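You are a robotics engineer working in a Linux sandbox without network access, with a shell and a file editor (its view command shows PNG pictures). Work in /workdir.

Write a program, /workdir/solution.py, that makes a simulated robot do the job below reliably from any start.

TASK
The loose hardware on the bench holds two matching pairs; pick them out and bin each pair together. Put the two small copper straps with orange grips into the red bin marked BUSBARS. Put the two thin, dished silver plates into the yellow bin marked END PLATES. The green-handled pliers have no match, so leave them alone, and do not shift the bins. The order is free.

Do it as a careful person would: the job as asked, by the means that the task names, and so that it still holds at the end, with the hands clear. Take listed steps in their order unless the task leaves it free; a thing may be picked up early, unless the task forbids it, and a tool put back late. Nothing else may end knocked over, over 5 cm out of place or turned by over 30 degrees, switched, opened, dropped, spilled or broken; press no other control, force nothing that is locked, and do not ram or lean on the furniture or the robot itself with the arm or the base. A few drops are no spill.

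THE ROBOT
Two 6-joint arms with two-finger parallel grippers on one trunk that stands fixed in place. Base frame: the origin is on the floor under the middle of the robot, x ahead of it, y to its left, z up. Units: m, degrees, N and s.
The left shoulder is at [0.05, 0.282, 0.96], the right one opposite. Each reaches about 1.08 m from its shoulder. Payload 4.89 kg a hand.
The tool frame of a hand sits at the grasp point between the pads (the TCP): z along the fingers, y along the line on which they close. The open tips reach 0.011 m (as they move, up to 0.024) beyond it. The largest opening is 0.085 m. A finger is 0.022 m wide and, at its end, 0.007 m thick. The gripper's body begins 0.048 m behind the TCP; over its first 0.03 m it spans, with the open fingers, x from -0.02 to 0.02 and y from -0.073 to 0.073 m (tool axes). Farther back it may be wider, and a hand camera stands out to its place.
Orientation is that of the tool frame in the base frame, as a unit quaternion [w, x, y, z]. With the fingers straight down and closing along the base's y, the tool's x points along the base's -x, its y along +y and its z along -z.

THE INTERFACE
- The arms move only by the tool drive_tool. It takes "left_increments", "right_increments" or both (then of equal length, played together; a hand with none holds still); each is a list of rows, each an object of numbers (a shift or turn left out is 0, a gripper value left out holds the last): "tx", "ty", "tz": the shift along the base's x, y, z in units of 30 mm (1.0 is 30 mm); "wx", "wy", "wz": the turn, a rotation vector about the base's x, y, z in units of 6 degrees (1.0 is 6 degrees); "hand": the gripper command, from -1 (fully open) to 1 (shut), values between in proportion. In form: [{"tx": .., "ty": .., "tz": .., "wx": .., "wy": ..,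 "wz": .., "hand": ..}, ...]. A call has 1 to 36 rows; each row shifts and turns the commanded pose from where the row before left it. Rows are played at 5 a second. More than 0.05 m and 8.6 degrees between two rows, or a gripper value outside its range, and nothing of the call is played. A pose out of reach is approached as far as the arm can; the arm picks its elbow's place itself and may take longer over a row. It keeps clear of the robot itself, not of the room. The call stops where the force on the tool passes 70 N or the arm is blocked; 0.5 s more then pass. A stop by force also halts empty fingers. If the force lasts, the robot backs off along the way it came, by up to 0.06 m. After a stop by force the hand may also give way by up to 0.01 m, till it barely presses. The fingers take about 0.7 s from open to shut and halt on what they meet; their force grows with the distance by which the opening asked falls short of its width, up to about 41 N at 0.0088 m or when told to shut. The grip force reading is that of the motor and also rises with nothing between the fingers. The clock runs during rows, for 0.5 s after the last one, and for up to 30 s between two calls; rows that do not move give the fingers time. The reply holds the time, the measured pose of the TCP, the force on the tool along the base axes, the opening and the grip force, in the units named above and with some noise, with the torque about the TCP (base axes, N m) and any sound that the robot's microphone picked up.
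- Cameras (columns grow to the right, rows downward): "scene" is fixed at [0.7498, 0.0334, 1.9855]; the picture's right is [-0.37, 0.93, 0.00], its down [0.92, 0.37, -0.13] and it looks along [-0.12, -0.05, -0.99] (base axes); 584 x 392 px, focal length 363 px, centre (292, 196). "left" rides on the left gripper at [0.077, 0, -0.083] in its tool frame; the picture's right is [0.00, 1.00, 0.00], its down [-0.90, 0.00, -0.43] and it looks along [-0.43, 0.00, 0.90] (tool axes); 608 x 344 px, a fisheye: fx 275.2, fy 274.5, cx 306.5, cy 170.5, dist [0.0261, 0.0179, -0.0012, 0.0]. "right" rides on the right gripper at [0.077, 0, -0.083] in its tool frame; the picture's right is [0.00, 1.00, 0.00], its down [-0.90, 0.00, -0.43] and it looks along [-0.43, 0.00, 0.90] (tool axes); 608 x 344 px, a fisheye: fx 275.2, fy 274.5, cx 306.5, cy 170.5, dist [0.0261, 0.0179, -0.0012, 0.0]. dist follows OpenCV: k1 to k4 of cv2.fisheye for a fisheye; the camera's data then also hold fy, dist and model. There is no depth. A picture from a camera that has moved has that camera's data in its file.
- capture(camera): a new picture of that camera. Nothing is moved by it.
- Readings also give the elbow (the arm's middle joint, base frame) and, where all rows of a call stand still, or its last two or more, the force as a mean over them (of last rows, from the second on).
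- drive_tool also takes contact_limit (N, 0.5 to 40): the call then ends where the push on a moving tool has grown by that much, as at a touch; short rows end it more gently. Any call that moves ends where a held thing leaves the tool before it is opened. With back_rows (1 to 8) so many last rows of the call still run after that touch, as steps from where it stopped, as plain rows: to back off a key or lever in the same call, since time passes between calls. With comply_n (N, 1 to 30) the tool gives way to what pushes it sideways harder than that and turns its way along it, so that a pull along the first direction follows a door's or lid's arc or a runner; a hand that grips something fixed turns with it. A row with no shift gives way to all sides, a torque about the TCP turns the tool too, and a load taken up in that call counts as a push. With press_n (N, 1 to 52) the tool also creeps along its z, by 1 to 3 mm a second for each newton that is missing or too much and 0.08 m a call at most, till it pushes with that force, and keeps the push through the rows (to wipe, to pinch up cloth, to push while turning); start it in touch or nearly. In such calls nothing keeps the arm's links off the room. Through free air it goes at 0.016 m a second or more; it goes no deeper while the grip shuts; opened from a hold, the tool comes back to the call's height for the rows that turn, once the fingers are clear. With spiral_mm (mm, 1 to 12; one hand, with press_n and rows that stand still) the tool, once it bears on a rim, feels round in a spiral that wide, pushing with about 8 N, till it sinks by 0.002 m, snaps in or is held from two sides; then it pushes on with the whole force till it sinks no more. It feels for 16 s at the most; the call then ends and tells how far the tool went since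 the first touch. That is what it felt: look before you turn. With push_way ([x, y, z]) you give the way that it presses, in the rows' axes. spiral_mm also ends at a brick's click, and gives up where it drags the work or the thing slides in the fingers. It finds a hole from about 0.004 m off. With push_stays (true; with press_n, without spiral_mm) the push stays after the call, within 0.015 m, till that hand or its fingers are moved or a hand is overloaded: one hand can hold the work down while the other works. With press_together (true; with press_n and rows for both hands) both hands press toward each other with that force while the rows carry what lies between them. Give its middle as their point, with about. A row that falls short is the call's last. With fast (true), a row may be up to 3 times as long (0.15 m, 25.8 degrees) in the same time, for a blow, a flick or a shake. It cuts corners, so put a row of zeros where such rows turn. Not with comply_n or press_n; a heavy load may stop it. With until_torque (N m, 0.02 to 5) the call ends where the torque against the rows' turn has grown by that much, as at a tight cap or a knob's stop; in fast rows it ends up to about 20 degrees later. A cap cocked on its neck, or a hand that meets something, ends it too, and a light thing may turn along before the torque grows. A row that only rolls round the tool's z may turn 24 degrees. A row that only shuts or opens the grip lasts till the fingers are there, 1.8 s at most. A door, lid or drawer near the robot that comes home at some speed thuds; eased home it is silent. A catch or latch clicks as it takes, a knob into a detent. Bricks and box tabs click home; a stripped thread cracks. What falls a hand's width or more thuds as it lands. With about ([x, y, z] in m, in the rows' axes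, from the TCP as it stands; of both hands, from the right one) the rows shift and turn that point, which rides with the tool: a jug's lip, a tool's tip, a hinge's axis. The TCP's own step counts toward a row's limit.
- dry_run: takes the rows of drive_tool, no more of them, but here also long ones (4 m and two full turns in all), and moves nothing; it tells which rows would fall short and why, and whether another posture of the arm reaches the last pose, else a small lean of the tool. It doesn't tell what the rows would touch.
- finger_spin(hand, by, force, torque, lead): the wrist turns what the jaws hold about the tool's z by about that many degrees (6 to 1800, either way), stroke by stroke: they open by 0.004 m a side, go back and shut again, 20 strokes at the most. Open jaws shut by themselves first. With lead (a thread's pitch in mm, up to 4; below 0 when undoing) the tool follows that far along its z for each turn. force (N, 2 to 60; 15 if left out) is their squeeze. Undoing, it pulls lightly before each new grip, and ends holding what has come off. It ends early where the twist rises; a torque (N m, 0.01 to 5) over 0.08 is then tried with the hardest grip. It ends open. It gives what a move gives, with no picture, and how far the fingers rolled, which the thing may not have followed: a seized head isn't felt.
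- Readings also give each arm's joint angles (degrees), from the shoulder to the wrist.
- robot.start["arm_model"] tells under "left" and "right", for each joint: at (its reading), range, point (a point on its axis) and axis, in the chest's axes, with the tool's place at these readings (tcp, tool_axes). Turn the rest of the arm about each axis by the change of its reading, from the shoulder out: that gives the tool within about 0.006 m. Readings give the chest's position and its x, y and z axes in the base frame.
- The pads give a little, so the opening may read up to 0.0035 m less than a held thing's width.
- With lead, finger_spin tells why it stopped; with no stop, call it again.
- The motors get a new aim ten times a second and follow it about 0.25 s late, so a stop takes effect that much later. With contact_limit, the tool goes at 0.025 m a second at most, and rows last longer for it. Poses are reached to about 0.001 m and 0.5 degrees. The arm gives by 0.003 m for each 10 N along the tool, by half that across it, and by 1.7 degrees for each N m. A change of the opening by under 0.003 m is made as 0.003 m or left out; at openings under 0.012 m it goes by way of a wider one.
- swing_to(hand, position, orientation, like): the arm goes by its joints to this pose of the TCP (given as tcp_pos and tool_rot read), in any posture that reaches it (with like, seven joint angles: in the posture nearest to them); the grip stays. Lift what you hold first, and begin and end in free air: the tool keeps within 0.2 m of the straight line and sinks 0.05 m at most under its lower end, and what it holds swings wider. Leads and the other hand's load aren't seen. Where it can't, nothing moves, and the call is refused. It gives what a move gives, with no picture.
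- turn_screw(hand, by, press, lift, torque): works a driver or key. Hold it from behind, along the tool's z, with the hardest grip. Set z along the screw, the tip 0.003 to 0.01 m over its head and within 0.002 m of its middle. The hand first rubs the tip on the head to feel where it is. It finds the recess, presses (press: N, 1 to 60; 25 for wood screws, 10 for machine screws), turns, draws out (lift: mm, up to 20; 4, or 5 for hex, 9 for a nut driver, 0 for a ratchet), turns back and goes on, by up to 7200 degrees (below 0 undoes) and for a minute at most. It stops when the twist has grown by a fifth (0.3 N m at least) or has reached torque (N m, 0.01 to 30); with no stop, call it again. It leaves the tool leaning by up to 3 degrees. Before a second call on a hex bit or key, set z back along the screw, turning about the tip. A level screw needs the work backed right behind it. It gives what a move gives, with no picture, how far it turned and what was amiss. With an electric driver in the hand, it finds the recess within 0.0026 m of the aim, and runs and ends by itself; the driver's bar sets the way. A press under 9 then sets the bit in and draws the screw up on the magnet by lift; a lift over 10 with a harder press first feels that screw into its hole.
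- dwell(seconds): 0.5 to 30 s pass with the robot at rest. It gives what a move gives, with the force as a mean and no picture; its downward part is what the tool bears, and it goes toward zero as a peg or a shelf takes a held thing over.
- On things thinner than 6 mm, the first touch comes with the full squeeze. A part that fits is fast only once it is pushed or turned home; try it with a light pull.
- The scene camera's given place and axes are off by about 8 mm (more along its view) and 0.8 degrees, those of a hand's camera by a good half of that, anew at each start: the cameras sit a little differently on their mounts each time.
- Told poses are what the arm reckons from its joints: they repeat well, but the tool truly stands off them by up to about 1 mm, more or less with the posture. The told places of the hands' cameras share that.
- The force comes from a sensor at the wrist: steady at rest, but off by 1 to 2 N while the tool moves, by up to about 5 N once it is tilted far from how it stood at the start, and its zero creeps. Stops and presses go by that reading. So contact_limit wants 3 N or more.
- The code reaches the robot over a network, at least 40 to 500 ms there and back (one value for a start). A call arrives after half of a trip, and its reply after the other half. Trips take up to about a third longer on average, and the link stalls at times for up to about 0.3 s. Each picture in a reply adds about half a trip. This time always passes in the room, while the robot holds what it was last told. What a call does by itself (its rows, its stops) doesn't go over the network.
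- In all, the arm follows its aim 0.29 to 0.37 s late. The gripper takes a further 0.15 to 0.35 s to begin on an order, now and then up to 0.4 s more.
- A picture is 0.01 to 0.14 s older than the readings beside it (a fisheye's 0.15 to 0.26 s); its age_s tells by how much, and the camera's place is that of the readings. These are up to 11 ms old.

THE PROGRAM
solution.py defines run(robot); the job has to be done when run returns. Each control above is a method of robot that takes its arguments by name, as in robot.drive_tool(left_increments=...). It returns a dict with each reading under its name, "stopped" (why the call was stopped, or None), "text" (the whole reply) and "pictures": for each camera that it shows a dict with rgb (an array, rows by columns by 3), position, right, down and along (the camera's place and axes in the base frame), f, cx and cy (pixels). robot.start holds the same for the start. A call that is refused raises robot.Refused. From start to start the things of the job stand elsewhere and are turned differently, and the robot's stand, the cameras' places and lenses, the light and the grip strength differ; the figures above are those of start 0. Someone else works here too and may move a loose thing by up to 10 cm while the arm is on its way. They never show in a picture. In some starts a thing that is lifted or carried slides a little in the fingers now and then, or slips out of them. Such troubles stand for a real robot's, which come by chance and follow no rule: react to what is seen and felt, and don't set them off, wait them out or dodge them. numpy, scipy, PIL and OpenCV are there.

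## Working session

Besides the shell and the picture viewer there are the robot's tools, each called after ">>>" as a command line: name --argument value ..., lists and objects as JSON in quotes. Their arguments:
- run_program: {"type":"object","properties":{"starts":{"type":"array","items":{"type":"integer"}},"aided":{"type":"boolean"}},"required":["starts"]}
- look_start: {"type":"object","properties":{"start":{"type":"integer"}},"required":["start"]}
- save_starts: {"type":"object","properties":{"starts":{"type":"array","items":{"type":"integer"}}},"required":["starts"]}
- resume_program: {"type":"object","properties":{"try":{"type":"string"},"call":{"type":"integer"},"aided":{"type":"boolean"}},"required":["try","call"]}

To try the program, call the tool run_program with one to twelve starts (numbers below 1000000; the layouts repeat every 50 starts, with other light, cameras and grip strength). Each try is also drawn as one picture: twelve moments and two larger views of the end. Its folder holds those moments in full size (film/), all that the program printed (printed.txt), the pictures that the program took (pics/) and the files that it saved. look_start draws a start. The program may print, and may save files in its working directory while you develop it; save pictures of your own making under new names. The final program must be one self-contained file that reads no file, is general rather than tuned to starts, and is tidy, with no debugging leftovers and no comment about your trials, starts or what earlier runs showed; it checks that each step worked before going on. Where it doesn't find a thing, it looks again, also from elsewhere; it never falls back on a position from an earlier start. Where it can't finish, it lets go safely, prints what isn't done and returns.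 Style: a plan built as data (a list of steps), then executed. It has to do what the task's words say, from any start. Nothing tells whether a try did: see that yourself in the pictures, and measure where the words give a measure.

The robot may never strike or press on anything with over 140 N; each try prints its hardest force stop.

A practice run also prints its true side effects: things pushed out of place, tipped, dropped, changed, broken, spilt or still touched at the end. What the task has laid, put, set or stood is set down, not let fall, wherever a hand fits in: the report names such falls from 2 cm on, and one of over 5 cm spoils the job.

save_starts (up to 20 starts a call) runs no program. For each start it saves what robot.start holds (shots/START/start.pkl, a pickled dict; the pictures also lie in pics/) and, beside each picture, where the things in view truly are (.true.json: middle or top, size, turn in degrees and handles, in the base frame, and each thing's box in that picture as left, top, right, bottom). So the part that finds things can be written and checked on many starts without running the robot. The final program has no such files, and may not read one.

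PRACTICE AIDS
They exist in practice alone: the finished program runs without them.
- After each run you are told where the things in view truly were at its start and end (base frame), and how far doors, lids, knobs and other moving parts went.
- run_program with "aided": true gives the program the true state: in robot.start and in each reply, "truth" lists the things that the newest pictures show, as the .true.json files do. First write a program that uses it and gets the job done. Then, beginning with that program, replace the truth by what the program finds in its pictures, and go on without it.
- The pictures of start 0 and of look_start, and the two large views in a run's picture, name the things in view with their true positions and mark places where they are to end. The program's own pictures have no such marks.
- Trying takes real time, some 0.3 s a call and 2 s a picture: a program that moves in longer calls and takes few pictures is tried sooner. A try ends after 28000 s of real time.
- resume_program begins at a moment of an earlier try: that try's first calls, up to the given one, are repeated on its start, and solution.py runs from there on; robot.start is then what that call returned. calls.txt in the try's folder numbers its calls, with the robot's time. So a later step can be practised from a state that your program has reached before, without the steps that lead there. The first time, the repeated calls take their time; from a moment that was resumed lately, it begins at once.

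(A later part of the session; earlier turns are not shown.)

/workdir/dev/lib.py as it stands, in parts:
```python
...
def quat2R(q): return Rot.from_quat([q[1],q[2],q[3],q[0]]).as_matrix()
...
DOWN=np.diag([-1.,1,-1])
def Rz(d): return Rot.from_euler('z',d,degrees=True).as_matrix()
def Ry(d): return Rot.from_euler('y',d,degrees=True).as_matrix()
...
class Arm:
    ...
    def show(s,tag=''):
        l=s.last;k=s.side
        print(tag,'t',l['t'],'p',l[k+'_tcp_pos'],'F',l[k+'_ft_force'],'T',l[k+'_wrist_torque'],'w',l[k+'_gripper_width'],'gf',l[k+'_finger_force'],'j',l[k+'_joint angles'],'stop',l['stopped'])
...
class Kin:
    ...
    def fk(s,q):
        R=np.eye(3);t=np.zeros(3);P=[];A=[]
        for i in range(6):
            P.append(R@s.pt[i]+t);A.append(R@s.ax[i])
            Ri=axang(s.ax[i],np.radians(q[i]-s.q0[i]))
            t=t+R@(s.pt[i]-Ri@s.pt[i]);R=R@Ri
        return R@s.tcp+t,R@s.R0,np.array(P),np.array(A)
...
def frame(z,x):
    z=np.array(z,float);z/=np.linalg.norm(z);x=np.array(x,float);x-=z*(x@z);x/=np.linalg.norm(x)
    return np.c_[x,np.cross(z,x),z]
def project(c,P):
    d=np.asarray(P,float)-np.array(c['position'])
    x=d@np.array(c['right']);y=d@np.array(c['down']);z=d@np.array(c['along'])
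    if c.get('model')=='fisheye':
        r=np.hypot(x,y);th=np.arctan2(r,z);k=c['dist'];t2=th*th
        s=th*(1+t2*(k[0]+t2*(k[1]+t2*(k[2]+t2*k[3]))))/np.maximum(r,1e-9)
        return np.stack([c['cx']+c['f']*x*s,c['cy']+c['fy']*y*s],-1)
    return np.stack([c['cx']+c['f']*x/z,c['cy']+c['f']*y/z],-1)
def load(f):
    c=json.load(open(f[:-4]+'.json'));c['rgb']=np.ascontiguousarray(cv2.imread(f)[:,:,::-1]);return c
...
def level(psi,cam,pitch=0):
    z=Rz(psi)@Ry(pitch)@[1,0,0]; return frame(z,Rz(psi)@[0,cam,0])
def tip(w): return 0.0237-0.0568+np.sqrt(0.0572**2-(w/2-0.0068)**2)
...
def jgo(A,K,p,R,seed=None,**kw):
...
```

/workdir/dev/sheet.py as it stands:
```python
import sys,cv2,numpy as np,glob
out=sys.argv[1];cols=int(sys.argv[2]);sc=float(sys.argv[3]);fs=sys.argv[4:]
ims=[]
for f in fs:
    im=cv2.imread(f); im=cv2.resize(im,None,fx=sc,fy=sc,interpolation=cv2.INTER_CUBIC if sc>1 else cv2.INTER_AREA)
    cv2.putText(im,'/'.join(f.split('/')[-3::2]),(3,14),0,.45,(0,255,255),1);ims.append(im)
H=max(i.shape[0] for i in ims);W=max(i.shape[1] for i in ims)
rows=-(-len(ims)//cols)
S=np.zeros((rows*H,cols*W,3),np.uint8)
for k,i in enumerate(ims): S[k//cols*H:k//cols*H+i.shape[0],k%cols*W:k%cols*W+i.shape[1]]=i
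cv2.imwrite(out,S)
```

View /workdir/dev/z.png

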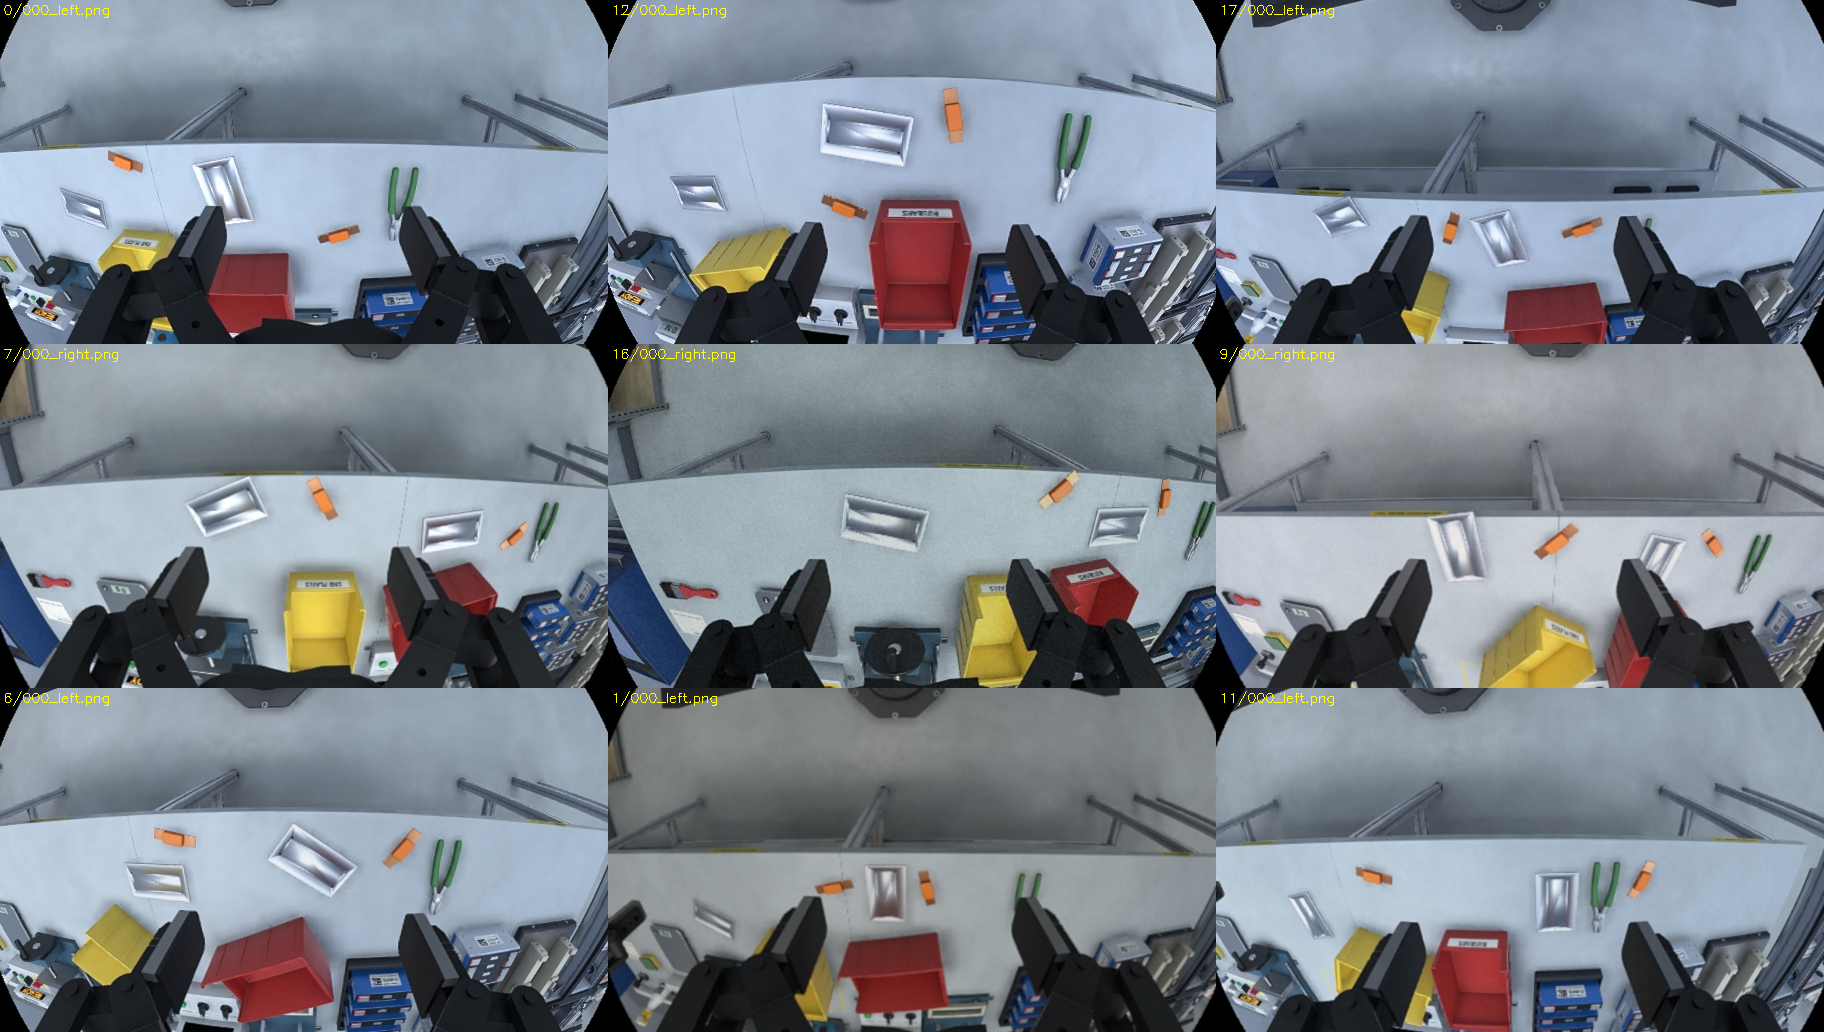

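```bash
cd /workdir; cat > dev/kin.py <<'E'
import numpy as np
SIGN={'right':1,'left':-1}
UP=np.array([0.,0,1])
UPPER,FORE,OFFSET,WRIST,HANDLEN=0.425,0.392,0.134,0.1,0.242
def unit(v): return v/np.maximum(np.linalg.norm(v,axis=-1,keepdims=True),1e-9)
def dot(a,b): return np.sum(a*b,axis=-1)
def shoulder(side): return np.array([0.06,-0.42*SIGN[side],0.96])
def axes(a): 
    return np.stack([np.cos(a),np.sin(a),0*a],-1),np.stack([-np.sin(a),np.cos(a),0*a],-1)
def inverse(side,p,R):
    s=SIGN[side]; x,z=R[...,0],R[...,2]
    w=p-HANDLEN*z-shoulder(side)
    with np.errstate(invalid='ignore'):
        a=np.arctan2(w[...,1],w[...,0])-np.arcsin(s*OFFSET/np.hypot(w[...,0],w[...,1]))
        u,n=axes(a); k=unit(np.cross(z,n)); v=w-WRIST*k
        out,up=dot(v,u),v[...,2]
        elbow=np.arccos((out**2+up**2-UPPER**2-FORE**2)/(2*UPPER*FORE))
    lift=np.arctan2(out,up)-np.arctan2(FORE*np.sin(elbow),UPPER+FORE*np.cos(elbow))
    w1=lift+elbow+np.arctan2(k[...,2],dot(k,u))
    w2=np.arccos(np.clip(s*dot(z,n),-1,1))
    w3=s*np.arctan2(dot(np.cross(-k,x),z),dot(-k,x))
    return np.degrees(np.stack([s*a,lift,elbow,w1,w2,w3],-1))
def forward(side,q):
    s=SIGN[side]; j1,lift,elbow,w1,w2,w3=np.moveaxis(np.radians(q),-1,0)
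    u,n=axes(s*j1)
    def way(t): return np.sin(t)[...,None]*u+np.cos(t)[...,None]*UP
    e=shoulder(side)+UPPER*way(lift); f=e+FORE*way(lift+elbow); v=f+s*OFFSET*n
    k=way(np.pi/2-(w1-lift-elbow)); w=v+WRIST*k
    z=s*np.cos(w2)[...,None]*n+np.sin(w2)[...,None]*np.cross(n,k)
    x=-np.cos(w3)[...,None]*k-np.sin(s*w3)[...,None]*np.cross(z,k)
    return w+HANDLEN*z,np.stack([x,np.cross(z,x),z],-1),np.stack([e,f,v,w],-2)
E
cat > dev/t1.py <<'E'
import sys; sys.path.insert(0,'dev')
from lib import *
from kin import *
rng=np.random.default_rng(0)
for s in [0,5,13]:
  d=pickle.load(open(f'shots/{s}/start.pkl','rb'))
  for side in ['left','right']:
    K=Kin(d,side);E=[]
    for i in range(200):
        q=rng.uniform([-30,0,40,40,30,-170],[70,70,150,260,150,170])
        p,R,P,A=K.fk(q); p2,R2,L=forward(side,q); q2=inverse(side,p2,R2)
        E.append([np.linalg.norm(p-p2),np.degrees(Rot.from_matrix(R@R2.T).magnitude()),np.abs((q2-q+180)%360-180).max()])
    E=np.array(E);print(s,side,E.mean(0),np.nanpercentile(E,[90,100],axis=0).round(4).tolist())
    q=np.array(d[side+'_joint angles'])[[0,1,3,4,5,6]]
    print('   ',q,inverse(side,np.array(d[side+'_tcp_pos']),quat2R(d[side+'_tool_rot'])).round(1),forward(side,q)[2][0].round(3),d[side+'_elbow'])
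print(d['arm_model']['right'])
E
python dev/t1.py
```

```text
0 left [3.42549662e-04 7.03392731e-03 2.91322522e-14] [[0.0004, 0.0079, 0.0], [0.0005, 0.0081, 0.0]]
    [ 4.1 -4.4 81.8 77.4 90.   4. ] [ 4.1 -4.4 81.7 77.4 90.   4.1] [0.027 0.422 1.384] [0.027, 0.415, 1.3839]
0 right [2.21657495e-04 8.59384054e-03 2.67164069e-14] [[0.0003, 0.0112, 0.0], [0.0004, 0.0124, 0.0]]
    [ 22.3 -12.4  82.   69.6  89.8  22.4] [ 22.3 -12.4  82.   69.7  89.8  22.3] [-0.024 -0.455  1.375] [-0.0272, -0.448, 1.375]
5 left [1.15049617e-04 1.09684284e-02 2.61479727e-14] [[0.0002, 0.0141, 0.0], [0.0002, 0.0147, 0.0]]
    [28.7 -5.1 76.6 71.5 90.  28.7] [28.7 -5.1 76.7 71.6 90.  28.7] [0.027 0.438 1.383] [0.0241, 0.432, 1.3828]
5 right [1.09291099e-04 6.14941720e-03 2.81374923e-14] [[0.0002, 0.0068, 0.0], [0.0002, 0.0069, 0.0]]
    [ 22.1 -11.4  77.2  65.8  89.8  22.1] [ 22.1 -11.4  77.2  65.8  89.7  22.1] [-0.018 -0.452  1.377] [-0.021, -0.445, 1.3769]
13 left [1.64868223e-04 9.34046952e-03 2.74269496e-14] [[0.0002, 0.0134, 0.0], [0.0003, 0.0145, 0.0]]
    [24.8 -8.2 74.1 66.  90.  24.8] [24.8 -8.1 74.1 66.  90.  24.8] [0.005 0.445 1.381] [0.002, 0.439, 1.3811]
13 right [1.93543787e-04 7.56223669e-03 2.50111043e-14] [[0.0003, 0.0088, 0.0], [0.0003, 0.0091, 0.0]]
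    [ 21.1 -13.4  81.3  67.9  89.9  21.1] [ 21.1 -13.4  81.3  68.   89.9  21.1] [-0.032 -0.455  1.373] [-0.034, -0.449, 1.3729]
{'at': [21.07, -13.41, 0.0, 81.31, 67.93, 89.87, 21.1], 'range': [[-170.0, 170.0], [-95.0, 112.0], [0.0, 0.0], [2.0, 164.0], [-66.0, 273.0], [-170.0, 170.0], [-175.0, 175.0]], 'point': [[0.06, -0.42, 0.0], [0.0104, -0.2912, 0.0], [0.0104, -0.2912, 0.0], [-0.0345, -0.4489, 0.4134], [0.3045, -0.3183, 0.5609], [0.2588, -0.1998, 0.5609], [0.3521, -0.1636, 0.4609]], 'axis': [[0.0, 0.0, 1.0], [-0.3596, 0.9331, 0.0], [0.0, 0.0, 0.0], [-0.3596, 0.9331, 0.0], [0.3596, -0.9331, 0.0], [-0.9331, -0.3596, -0.0005], [-0.0004, 0.0023, -1.0]], 'slides': [False, False, False, False, False, False, False], 'tcp': [0.352, -0.1633, 0.3189], 'tool_axes': [[-1.0, 0.0004, 0.0004], [0.0004, 1.0, 0.0023], [-0.0004, 0.0023, -1.0]]}
```

```bash
cd /workdir; cat > dev/t1.py <<'E'
import sys; sys.path.insert(0,'dev')
from lib import *
from kin import *
LO=np.array([-170,-95,2,-66,-170,-175]);HI=np.array([170,112,164,273,170,175])
for edge in [0.49,0.55,0.62]:
  print('edge',edge)
  ys=np.arange(-0.6,0.61,0.05)
  print('     ',' '.join('%4d'%round(y*100) for y in ys))
  for psi in [-45,-30,-15,0,15,30,45,60]:
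    row=[]
    for y in ys:
        R=level(psi,1);q=inverse('right',np.array([edge-0.028,y,0.863]),R)
        if np.isnan(q).any(): row.append('   .');continue
        bad=(q<LO+2)|(q>HI-2)
        row.append('  J%d'%(np.argmax(bad)+1) if bad.any() else '%4d'%q[4])
    print('%5d'%psi,' '.join(row))
print(inverse('right',np.array([0.56,0.0,0.863]),level(20,1)),inverse('right',np.array([0.56,0.0,0.863]),level(20,-1)))
print(forward('right',inverse('right',np.array([0.56,0.0,0.863]),level(20,1)))[2])
E
python dev/t1.py
cat dev/lib.py > solution.py; cat >> solution.py <<'E'
def run(robot):
    A=Arm(robot,'right');K=Kin(robot.start,'right')
    B=Arm(robot,'left');KB=Kin(robot.start,'left')
    jgo(B,KB,[0.35,0.6,1.25],DOWN)
    for y,psi in [(-0.3,0),(0.0,0),(0.2,20)]:
        R=Rz(psi)@Ry(-70)@DOWN@Rz(0)
        R=frame(Rz(psi)@Ry(10)@[1,0,0],[0,0,1.]) if False else level(psi,1,20)
        jgo(A,K,[0.62,y,1.06],R);A.show()
        robot.capture(camera='right')
    robot.capture(camera='scene')
E
```

```text
edge 0.49
       -60  -55  -50  -45  -40  -35  -30  -25  -20  -15  -10   -5    0    5   10   15   20   25   30   35   40   45   50   55   60
  -45   J4   J4   J4   J4   J4   J4   J4   J5   J5   J5   J5   J5   J5  166  164  162  160    .    .    .    .    .    .    .    .
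  -30   J4   J4   J4   J4   J4   J4   J4   J4   J4  165   J5   J5   J5   J5   J5   J5   J5   J5    .    .    .    .    .    .    .
  -15   J4   J4   J4   J4   J4   J4   J4   J4   J4   J4  152  156  160  163  166   J5   J5   J5   J5    .    .    .    .    .    .
    0   J4   J4   J4   J4   J4   J4   J4   J4   J4   J4   J4  137  141  145  148  151  153  155  157  158    .    .    .    .    .
   15    7    5    2   J4   J4   J4   J4   J4   J4   J4   J4   J4  119  124  128  132  134  137  139  141  142    .    .    .    .
   30   19   17   15   11    5   J4   J4   J4   J4   J4   J4   J4   J4  101  106  110  114  117  119  122  123  125    .    .    .
   45   30   28   25   22   17   10    2   J4   J4   J4   J4   J4   J4   J4   82   88   92   96   99  101  104  106  108    .    .
   60   40   38   35   31   27   21   14    6   J4   J4   J4   J4   J4   J4   59   65   69   74   77   81   83   86   88    .    .
edge 0.55
       -60  -55  -50  -45  -40  -35  -30  -25  -20  -15  -10   -5    0    5   10   15   20   25   30   35   40   45   50   55   60
  -45   J4   J4   J4   J4   J4   J4  161  167   J5   J5   J5   J5   J5   J5   J5  166    .    .    .    .    .    .    .    .    .
  -30   J4   J4   J4   J4   J4   J4   J4   J4  155  160  164   J5   J5   J5   J5   J5   J5    .    .    .    .    .    .    .    .
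  -15   J4   J4   J4   J4   J4   J4   J4   J4   J4  141  146  151  155  158  161  163  165  167    .    .    .    .    .    .    .
    0   J4   J4   J4   J4   J4   J4   J4   J4   J4   J4   J4  131  135  139  143  146  148  150  152  154    .    .    .    .    .
   15   J4   J4   J4   J4   J4   J4   J4   J4   J4   J4   J4   J4  114  119  123  126  129  132  134  136  138    .    .    .    .
   30    9    6    3   J4   J4   J4   J4   J4   J4   J4   J4   J4   J4   95  101  105  109  112  115  117  119  121    .    .    .
   45   22   19   16   11    6   J4   J4   J4   J4   J4   J4   J4   J4   72   78   83   87   91   94   97   99  102  104    .    .
   60   33   31   27   23   19   13    7   J4   J4   J4   J4   J4   42   49   55   60   65   69   73   76   79   82   84    .    .
edge 0.62
       -60  -55  -50  -45  -40  -35  -30  -25  -20  -15  -10   -5    0    5   10   15   20   25   30   35   40   45   50   55   60
  -45   J4   J4   J4   J4  143  150  157  162  167   J5   J5   J5   J5   J5   J5   J5    .    .    .    .    .    .    .    .    .
  -30   J4   J4   J4   J4   J4   J4  137  144  150  155  159  163  166   J5   J5   J5    .    .    .    .    .    .    .    .    .
  -15   J4   J4   J4   J4   J4   J4   J4   J4  129  135  141  145  149  153  156  158  161  163    .    .    .    .    .    .    .
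    0   J4   J4   J4   J4   J4   J4   J4   J4   J4  113  119  125  130  134  137  140  143  146  148    .    .    .    .    .    .
   15   J4   J4   J4   J4   J4   J4   J4   J4   J4   J4   J4  102  108  113  117  121  124  127  129  132    .    .    .    .    .
   30    0    2   J4   J4   J4   J4   J4   J4   J4   J4   J4   78   85   90   95  100  104  107  110  112  115    .    .    .    .
   45   14   11    7    3   J4   J4   J4   J4   J4   J4   J4   54   61   68   73   78   82   86   89   92   95   97    .    .    .
   60   27   24   20   16   11    6    0    5   12   19   26   33   40   46   51   57   61   65   69   72   75   78    .    .    .
[ 33.05006079  62.91295156 112.10845294 265.0214045  103.05006079
  90.        ] [ 33.05006079  62.91295156 112.10845294 265.0214045  103.05006079
 -90.        ]
[[ 0.37715951 -0.21364001  1.15352106]
 [ 0.40567418 -0.19508692  0.763     ]
 [ 0.33259439 -0.08276887  0.763     ]
 [ 0.33259439 -0.08276887  0.863     ]]
```

>>> run_program --starts '[0]' --aided true

```text
start 0: the program ran to its end; ended at 17 s after 12 calls; force stops 0; side effects: none; picture: runs/016_start0/film.png
truly, at the start (base frame, m): copper busbar middle [0.795, 0.319, 0.867], turned 110.0 degrees; parts bin middle [0.929, 0.102, 0.922], turned 4.0 degrees; copper busbar middle [0.624, -0.133, 0.867], turned -110.0 degrees; end plate middle [0.695, 0.086, 0.863], turned -169.0 degrees; parts bin middle [0.92, -0.131, 0.922], turned -90.0 degrees; end plate middle [0.754, -0.321, 0.863], turned -103.0 degrees
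truly, at the end (base frame, m): copper busbar middle [0.795, 0.319, 0.867], turned 110.0 degrees; parts bin middle [0.929, 0.102, 0.922], turned 4.0 degrees; copper busbar middle [0.624, -0.133, 0.867], turned -110.0 degrees; end plate middle [0.695, 0.086, 0.863], turned -169.0 degrees; parts bin middle [0.92, -0.131, 0.922], turned -90.0 degrees; end plate middle [0.754, -0.321, 0.863], turned -103.0 degrees; pliers middle [0.721, 0.431, 0.868], turned 0.0 degrees
truly, parts that move: press screw handwheel turns from 0 (shut) to 1800 (open) degrees: 0 at the start, 0 to 0 on the way, 0 at the end
 t 9.7 p [0.6202, -0.2997, 1.0598] F [0.5, 3.4, 3.5] T [-0.13, 0.49, -0.45] w 0.0853 gf 0.1 j [-2.5, 11.0, 0.0, 136.3, 217.4, 87.6, 89.2] stop None
 t 13.7 p [0.6207, -0.0007, 1.0598] F [0.5, 3.2, 3.7] T [-0.12, 0.5, -0.43] w 0.0853 gf 0.1 j [37.0, 28.7, 0.0, 107.2, 201.6, 124.3, 104.1] stop None
 t 16.8 p [0.6201, 0.2, 1.0601] F [1.2, 4.0, 3.5] T [-0.31, 0.45, -0.46] w 0.0853 gf 0.1 j [45.5, 40.5, 0.0, 85.8, 194.3, 114.0, 99.2] stop None
```

```bash
cd /workdir; ls runs/016_start0/pics; python dev/sheet.py dev/z.png 2 1.5 $(ls runs/016_start0/pics/*.png | tail -4)
```

```text
000_left.json
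000_left.png
000_right.json
000_right.png
000_scene.json
000_scene.png
006_right.json
006_right.png
009_right.json
009_right.png
013_right.json
013_right.png
014_scene.json
014_scene.png
```

View /workdir/dev/z.png

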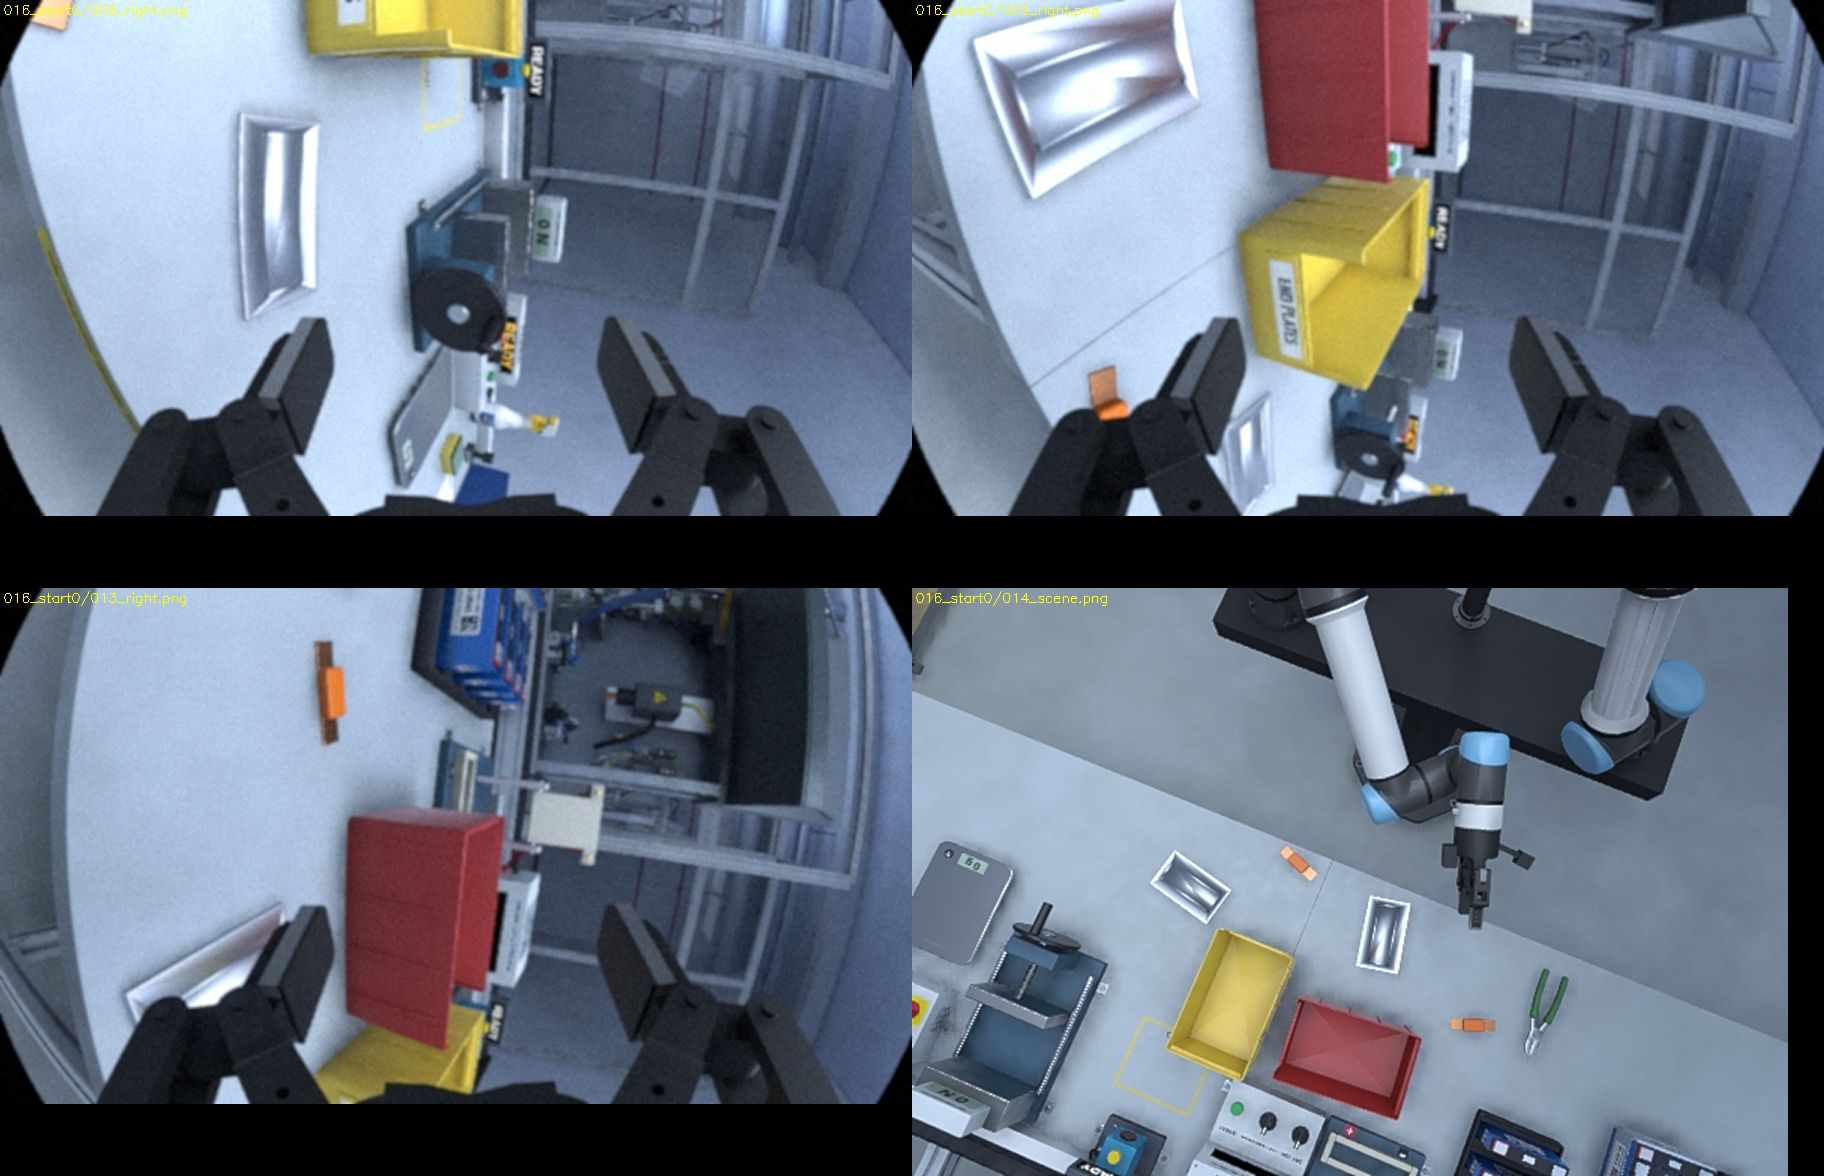

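```bash
cd /workdir; cat > dev/t1.py <<'E'
import sys; sys.path.insert(0,'dev')
from lib import *
ims=[]
for s,side in [(0,'left'),(12,'left'),(7,'right'),(1,'left'),(16,'right'),(9,'right')]:
    d=pickle.load(open(f'shots/{s}/start.pkl','rb'))
    c=d['pictures'][side];R=quat2R(d[side+'_tool_rot']);p=np.array(d[side+'_tcp_pos'])
    S=4;im=cv2.resize(np.ascontiguousarray(c['rgb']),None,fx=S,fy=S,interpolation=cv2.INTER_CUBIC)
    im=(255*(im/255.)**0.7).astype(np.uint8)
    for sg in (1,-1):
        t=tip(0.0853);a=0.04265*sg;b=0.05*sg
        for P,Q in [((.011,a,t),(.011,b,t)),((.011,a,t),(-.011,a,t)),((.011,b,t),(.011,b,t-.037)),((.011,a,t),(.011,a,t-.037)),((-.011,a,t),(-.011,a,t-.037))]:
            L=np.linspace(P,Q,6)@R.T+p
            cv2.polylines(im,[((project(c,L)+.5)*S).astype(np.int32)],False,(255,0,0),1)
    ims.append(np.hstack([im[190*S:310*S,150*S:260*S],im[190*S:310*S,360*S:470*S]]))
cv2.imwrite('dev/z.png',np.vstack([np.hstack(ims[i:i+2]) for i in (0,2,4)])[:,:,::-1])
E
python dev/t1.py
```

```text
(no output)
```

View /workdir/dev/z.png

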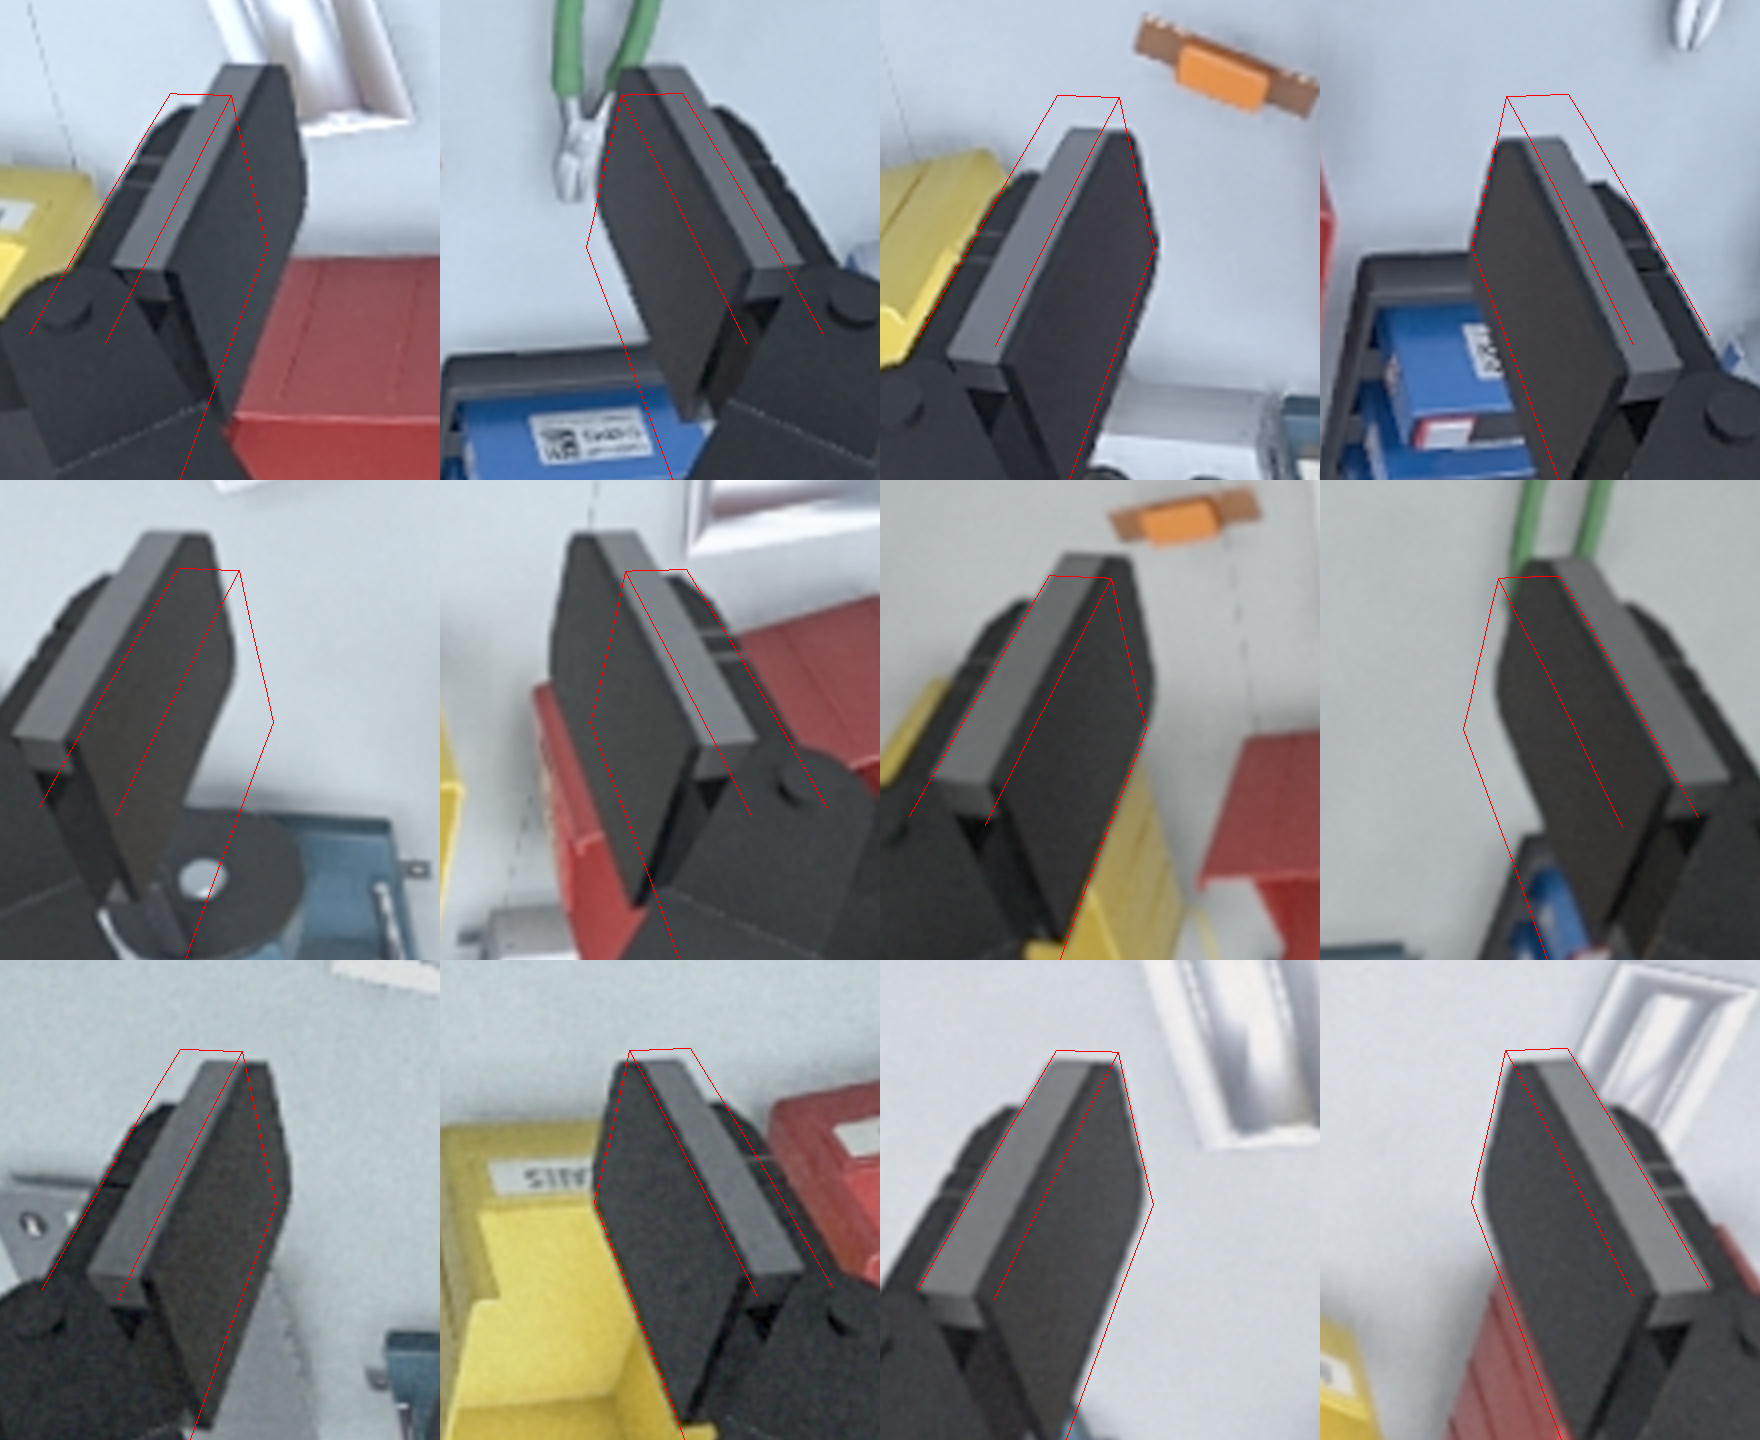

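```bash
cd /workdir; cat > dev/t1.py <<'E'
import sys; sys.path.insert(0,'dev')
from lib import *
S=list(range(20))+list(range(50,70))+list(range(100,120))
H={k:np.zeros((100,140)) for k in ['strap','red','yellow','pliers','plate']}
W=[]
for s in S:
    for cam in ['scene','left','right']:
        c=load(f'shots/{s}/pics/000_{cam}.png');T=json.load(open(f'shots/{s}/pics/000_{cam}.true.json'))['things']
        allT=json.load(open(f'shots/{s}/pics/000_scene.true.json'))['things']
        im=c['rgb'].astype(np.float32)
        g=im.reshape(-1,3);v=g.max(1);sat=1-g.min(1)/np.maximum(v,1)
        m=(sat<0.3)&(v>np.percentile(v,60));white=np.median(g[m],0);W.append(np.r_[s,white])
        hsv=cv2.cvtColor(np.clip(im/white*0.5,0,1).astype(np.float32),cv2.COLOR_RGB2HSV)
        bins=sorted([t['centre'][1] for t in allT if t['name']=='parts bin'])
        for t in T:
            l,tp,r,b=[max(0,int(v)) for v in t['box']]
            k={'copper busbar':'strap','pliers':'pliers','end plate':'plate'}.get(t['name']) or ('red' if t['centre'][1]>np.mean(bins) else 'yellow')
            q=hsv[tp:b,l:r].reshape(-1,3);q=q[q[:,2]>0.15]
            if len(q)==0: continue
            h=(q[:,0]+40)%360
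            H[k]+=np.histogram2d(q[:,1],h,[100,140],[[0,1],[0,210]])[0]/len(q)
W=np.array(W);print(W[:,1:].min(0),W[:,1:].max(0),(W[:,3]/W[:,1]).min(),(W[:,3]/W[:,1]).max())
out=[]
for k,h in H.items():
    im=cv2.applyColorMap(np.clip((np.log10(h+1e-4)+3)/3*255,0,255).astype(np.uint8)[::-1],cv2.COLORMAP_JET)
    im=cv2.resize(im,(840,400),interpolation=cv2.INTER_NEAREST)
    for hh in range(-40,170,10):
        x=(hh+40)*4;cv2.line(im,(x,0),(x,400),(128,128,128),1);cv2.putText(im,str(hh),(x,395),0,.35,(255,255,255),1)
    for ss in range(1,10): cv2.line(im,(0,400-ss*40),(840,400-ss*40),(128,128,128),1);cv2.putText(im,str(ss/10),(0,400-ss*40),0,.35,(255,255,255),1)
    cv2.putText(im,k,(700,30),0,1,(255,255,255),2);out.append(im)
out.append(out[0]*0)
cv2.imwrite('dev/z.png',np.vstack([np.hstack(out[i:i+2]) for i in (0,2,4)]))
E
python dev/t1.py
```

```text
Traceback (most recent call last):
  File "/workdir/dev/t1.py", line 16, in <module>
    l,tp,r,b=[max(0,int(v)) for v in t['box']]
                                     ~^^^^^^^
KeyError: 'box'
```

View /workdir/dev/z.png

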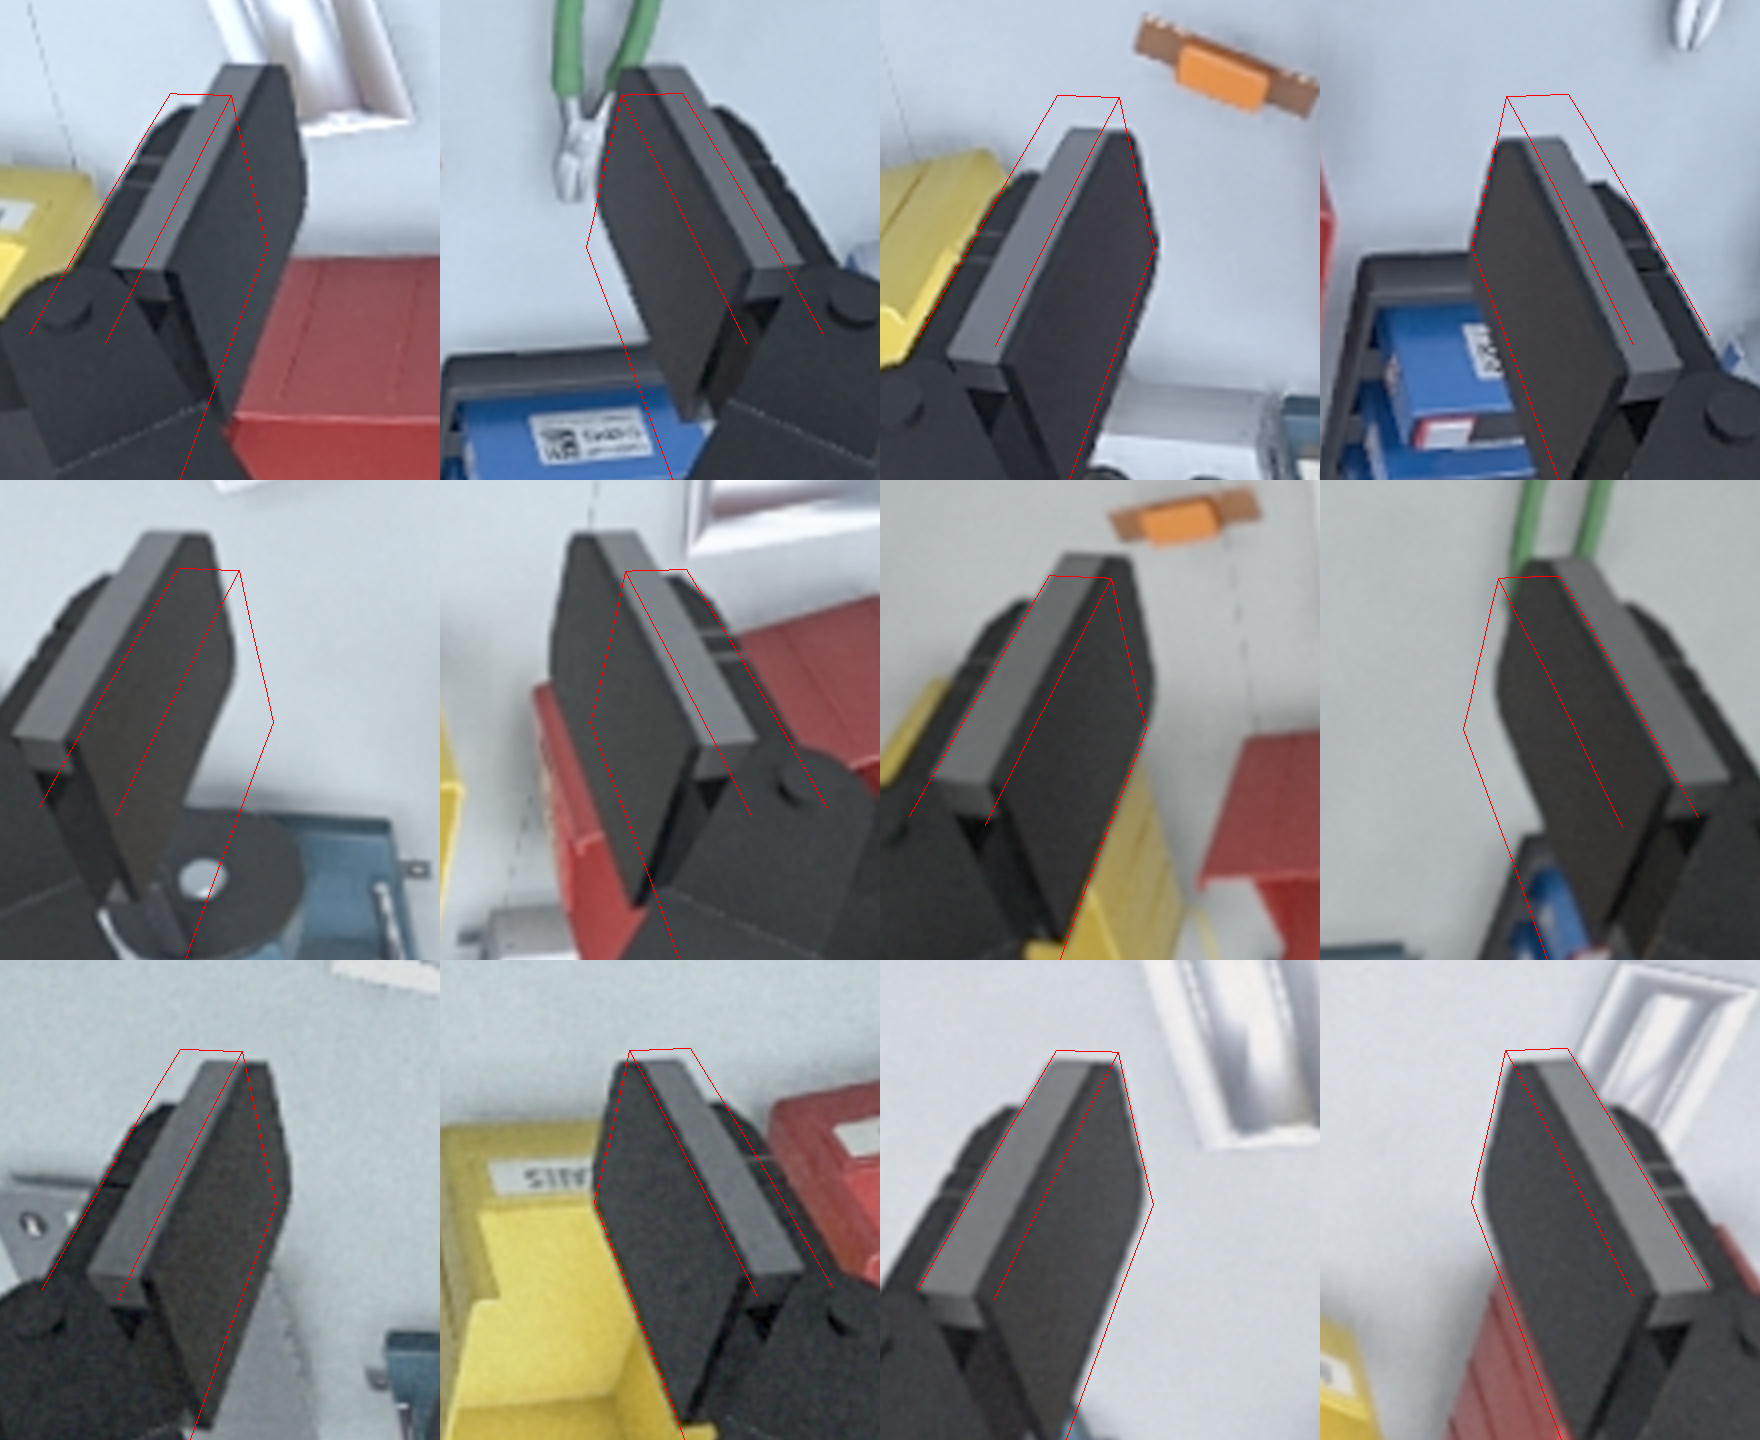

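```bash
cd /workdir; sed -i "s/        for t in T:/        for t in [t for t in T if 'box' in t]:/" dev/t1.py; python dev/t1.py && python -c "
import cv2;im=cv2.imread('dev/z.png');cv2.imwrite('dev/z2.png',cv2.resize(im,None,fx=.8,fy=.8,interpolation=cv2.INTER_AREA))"
```

```text
[141. 149. 153.] [241. 254. 255.] 0.9613734 1.3355705
```

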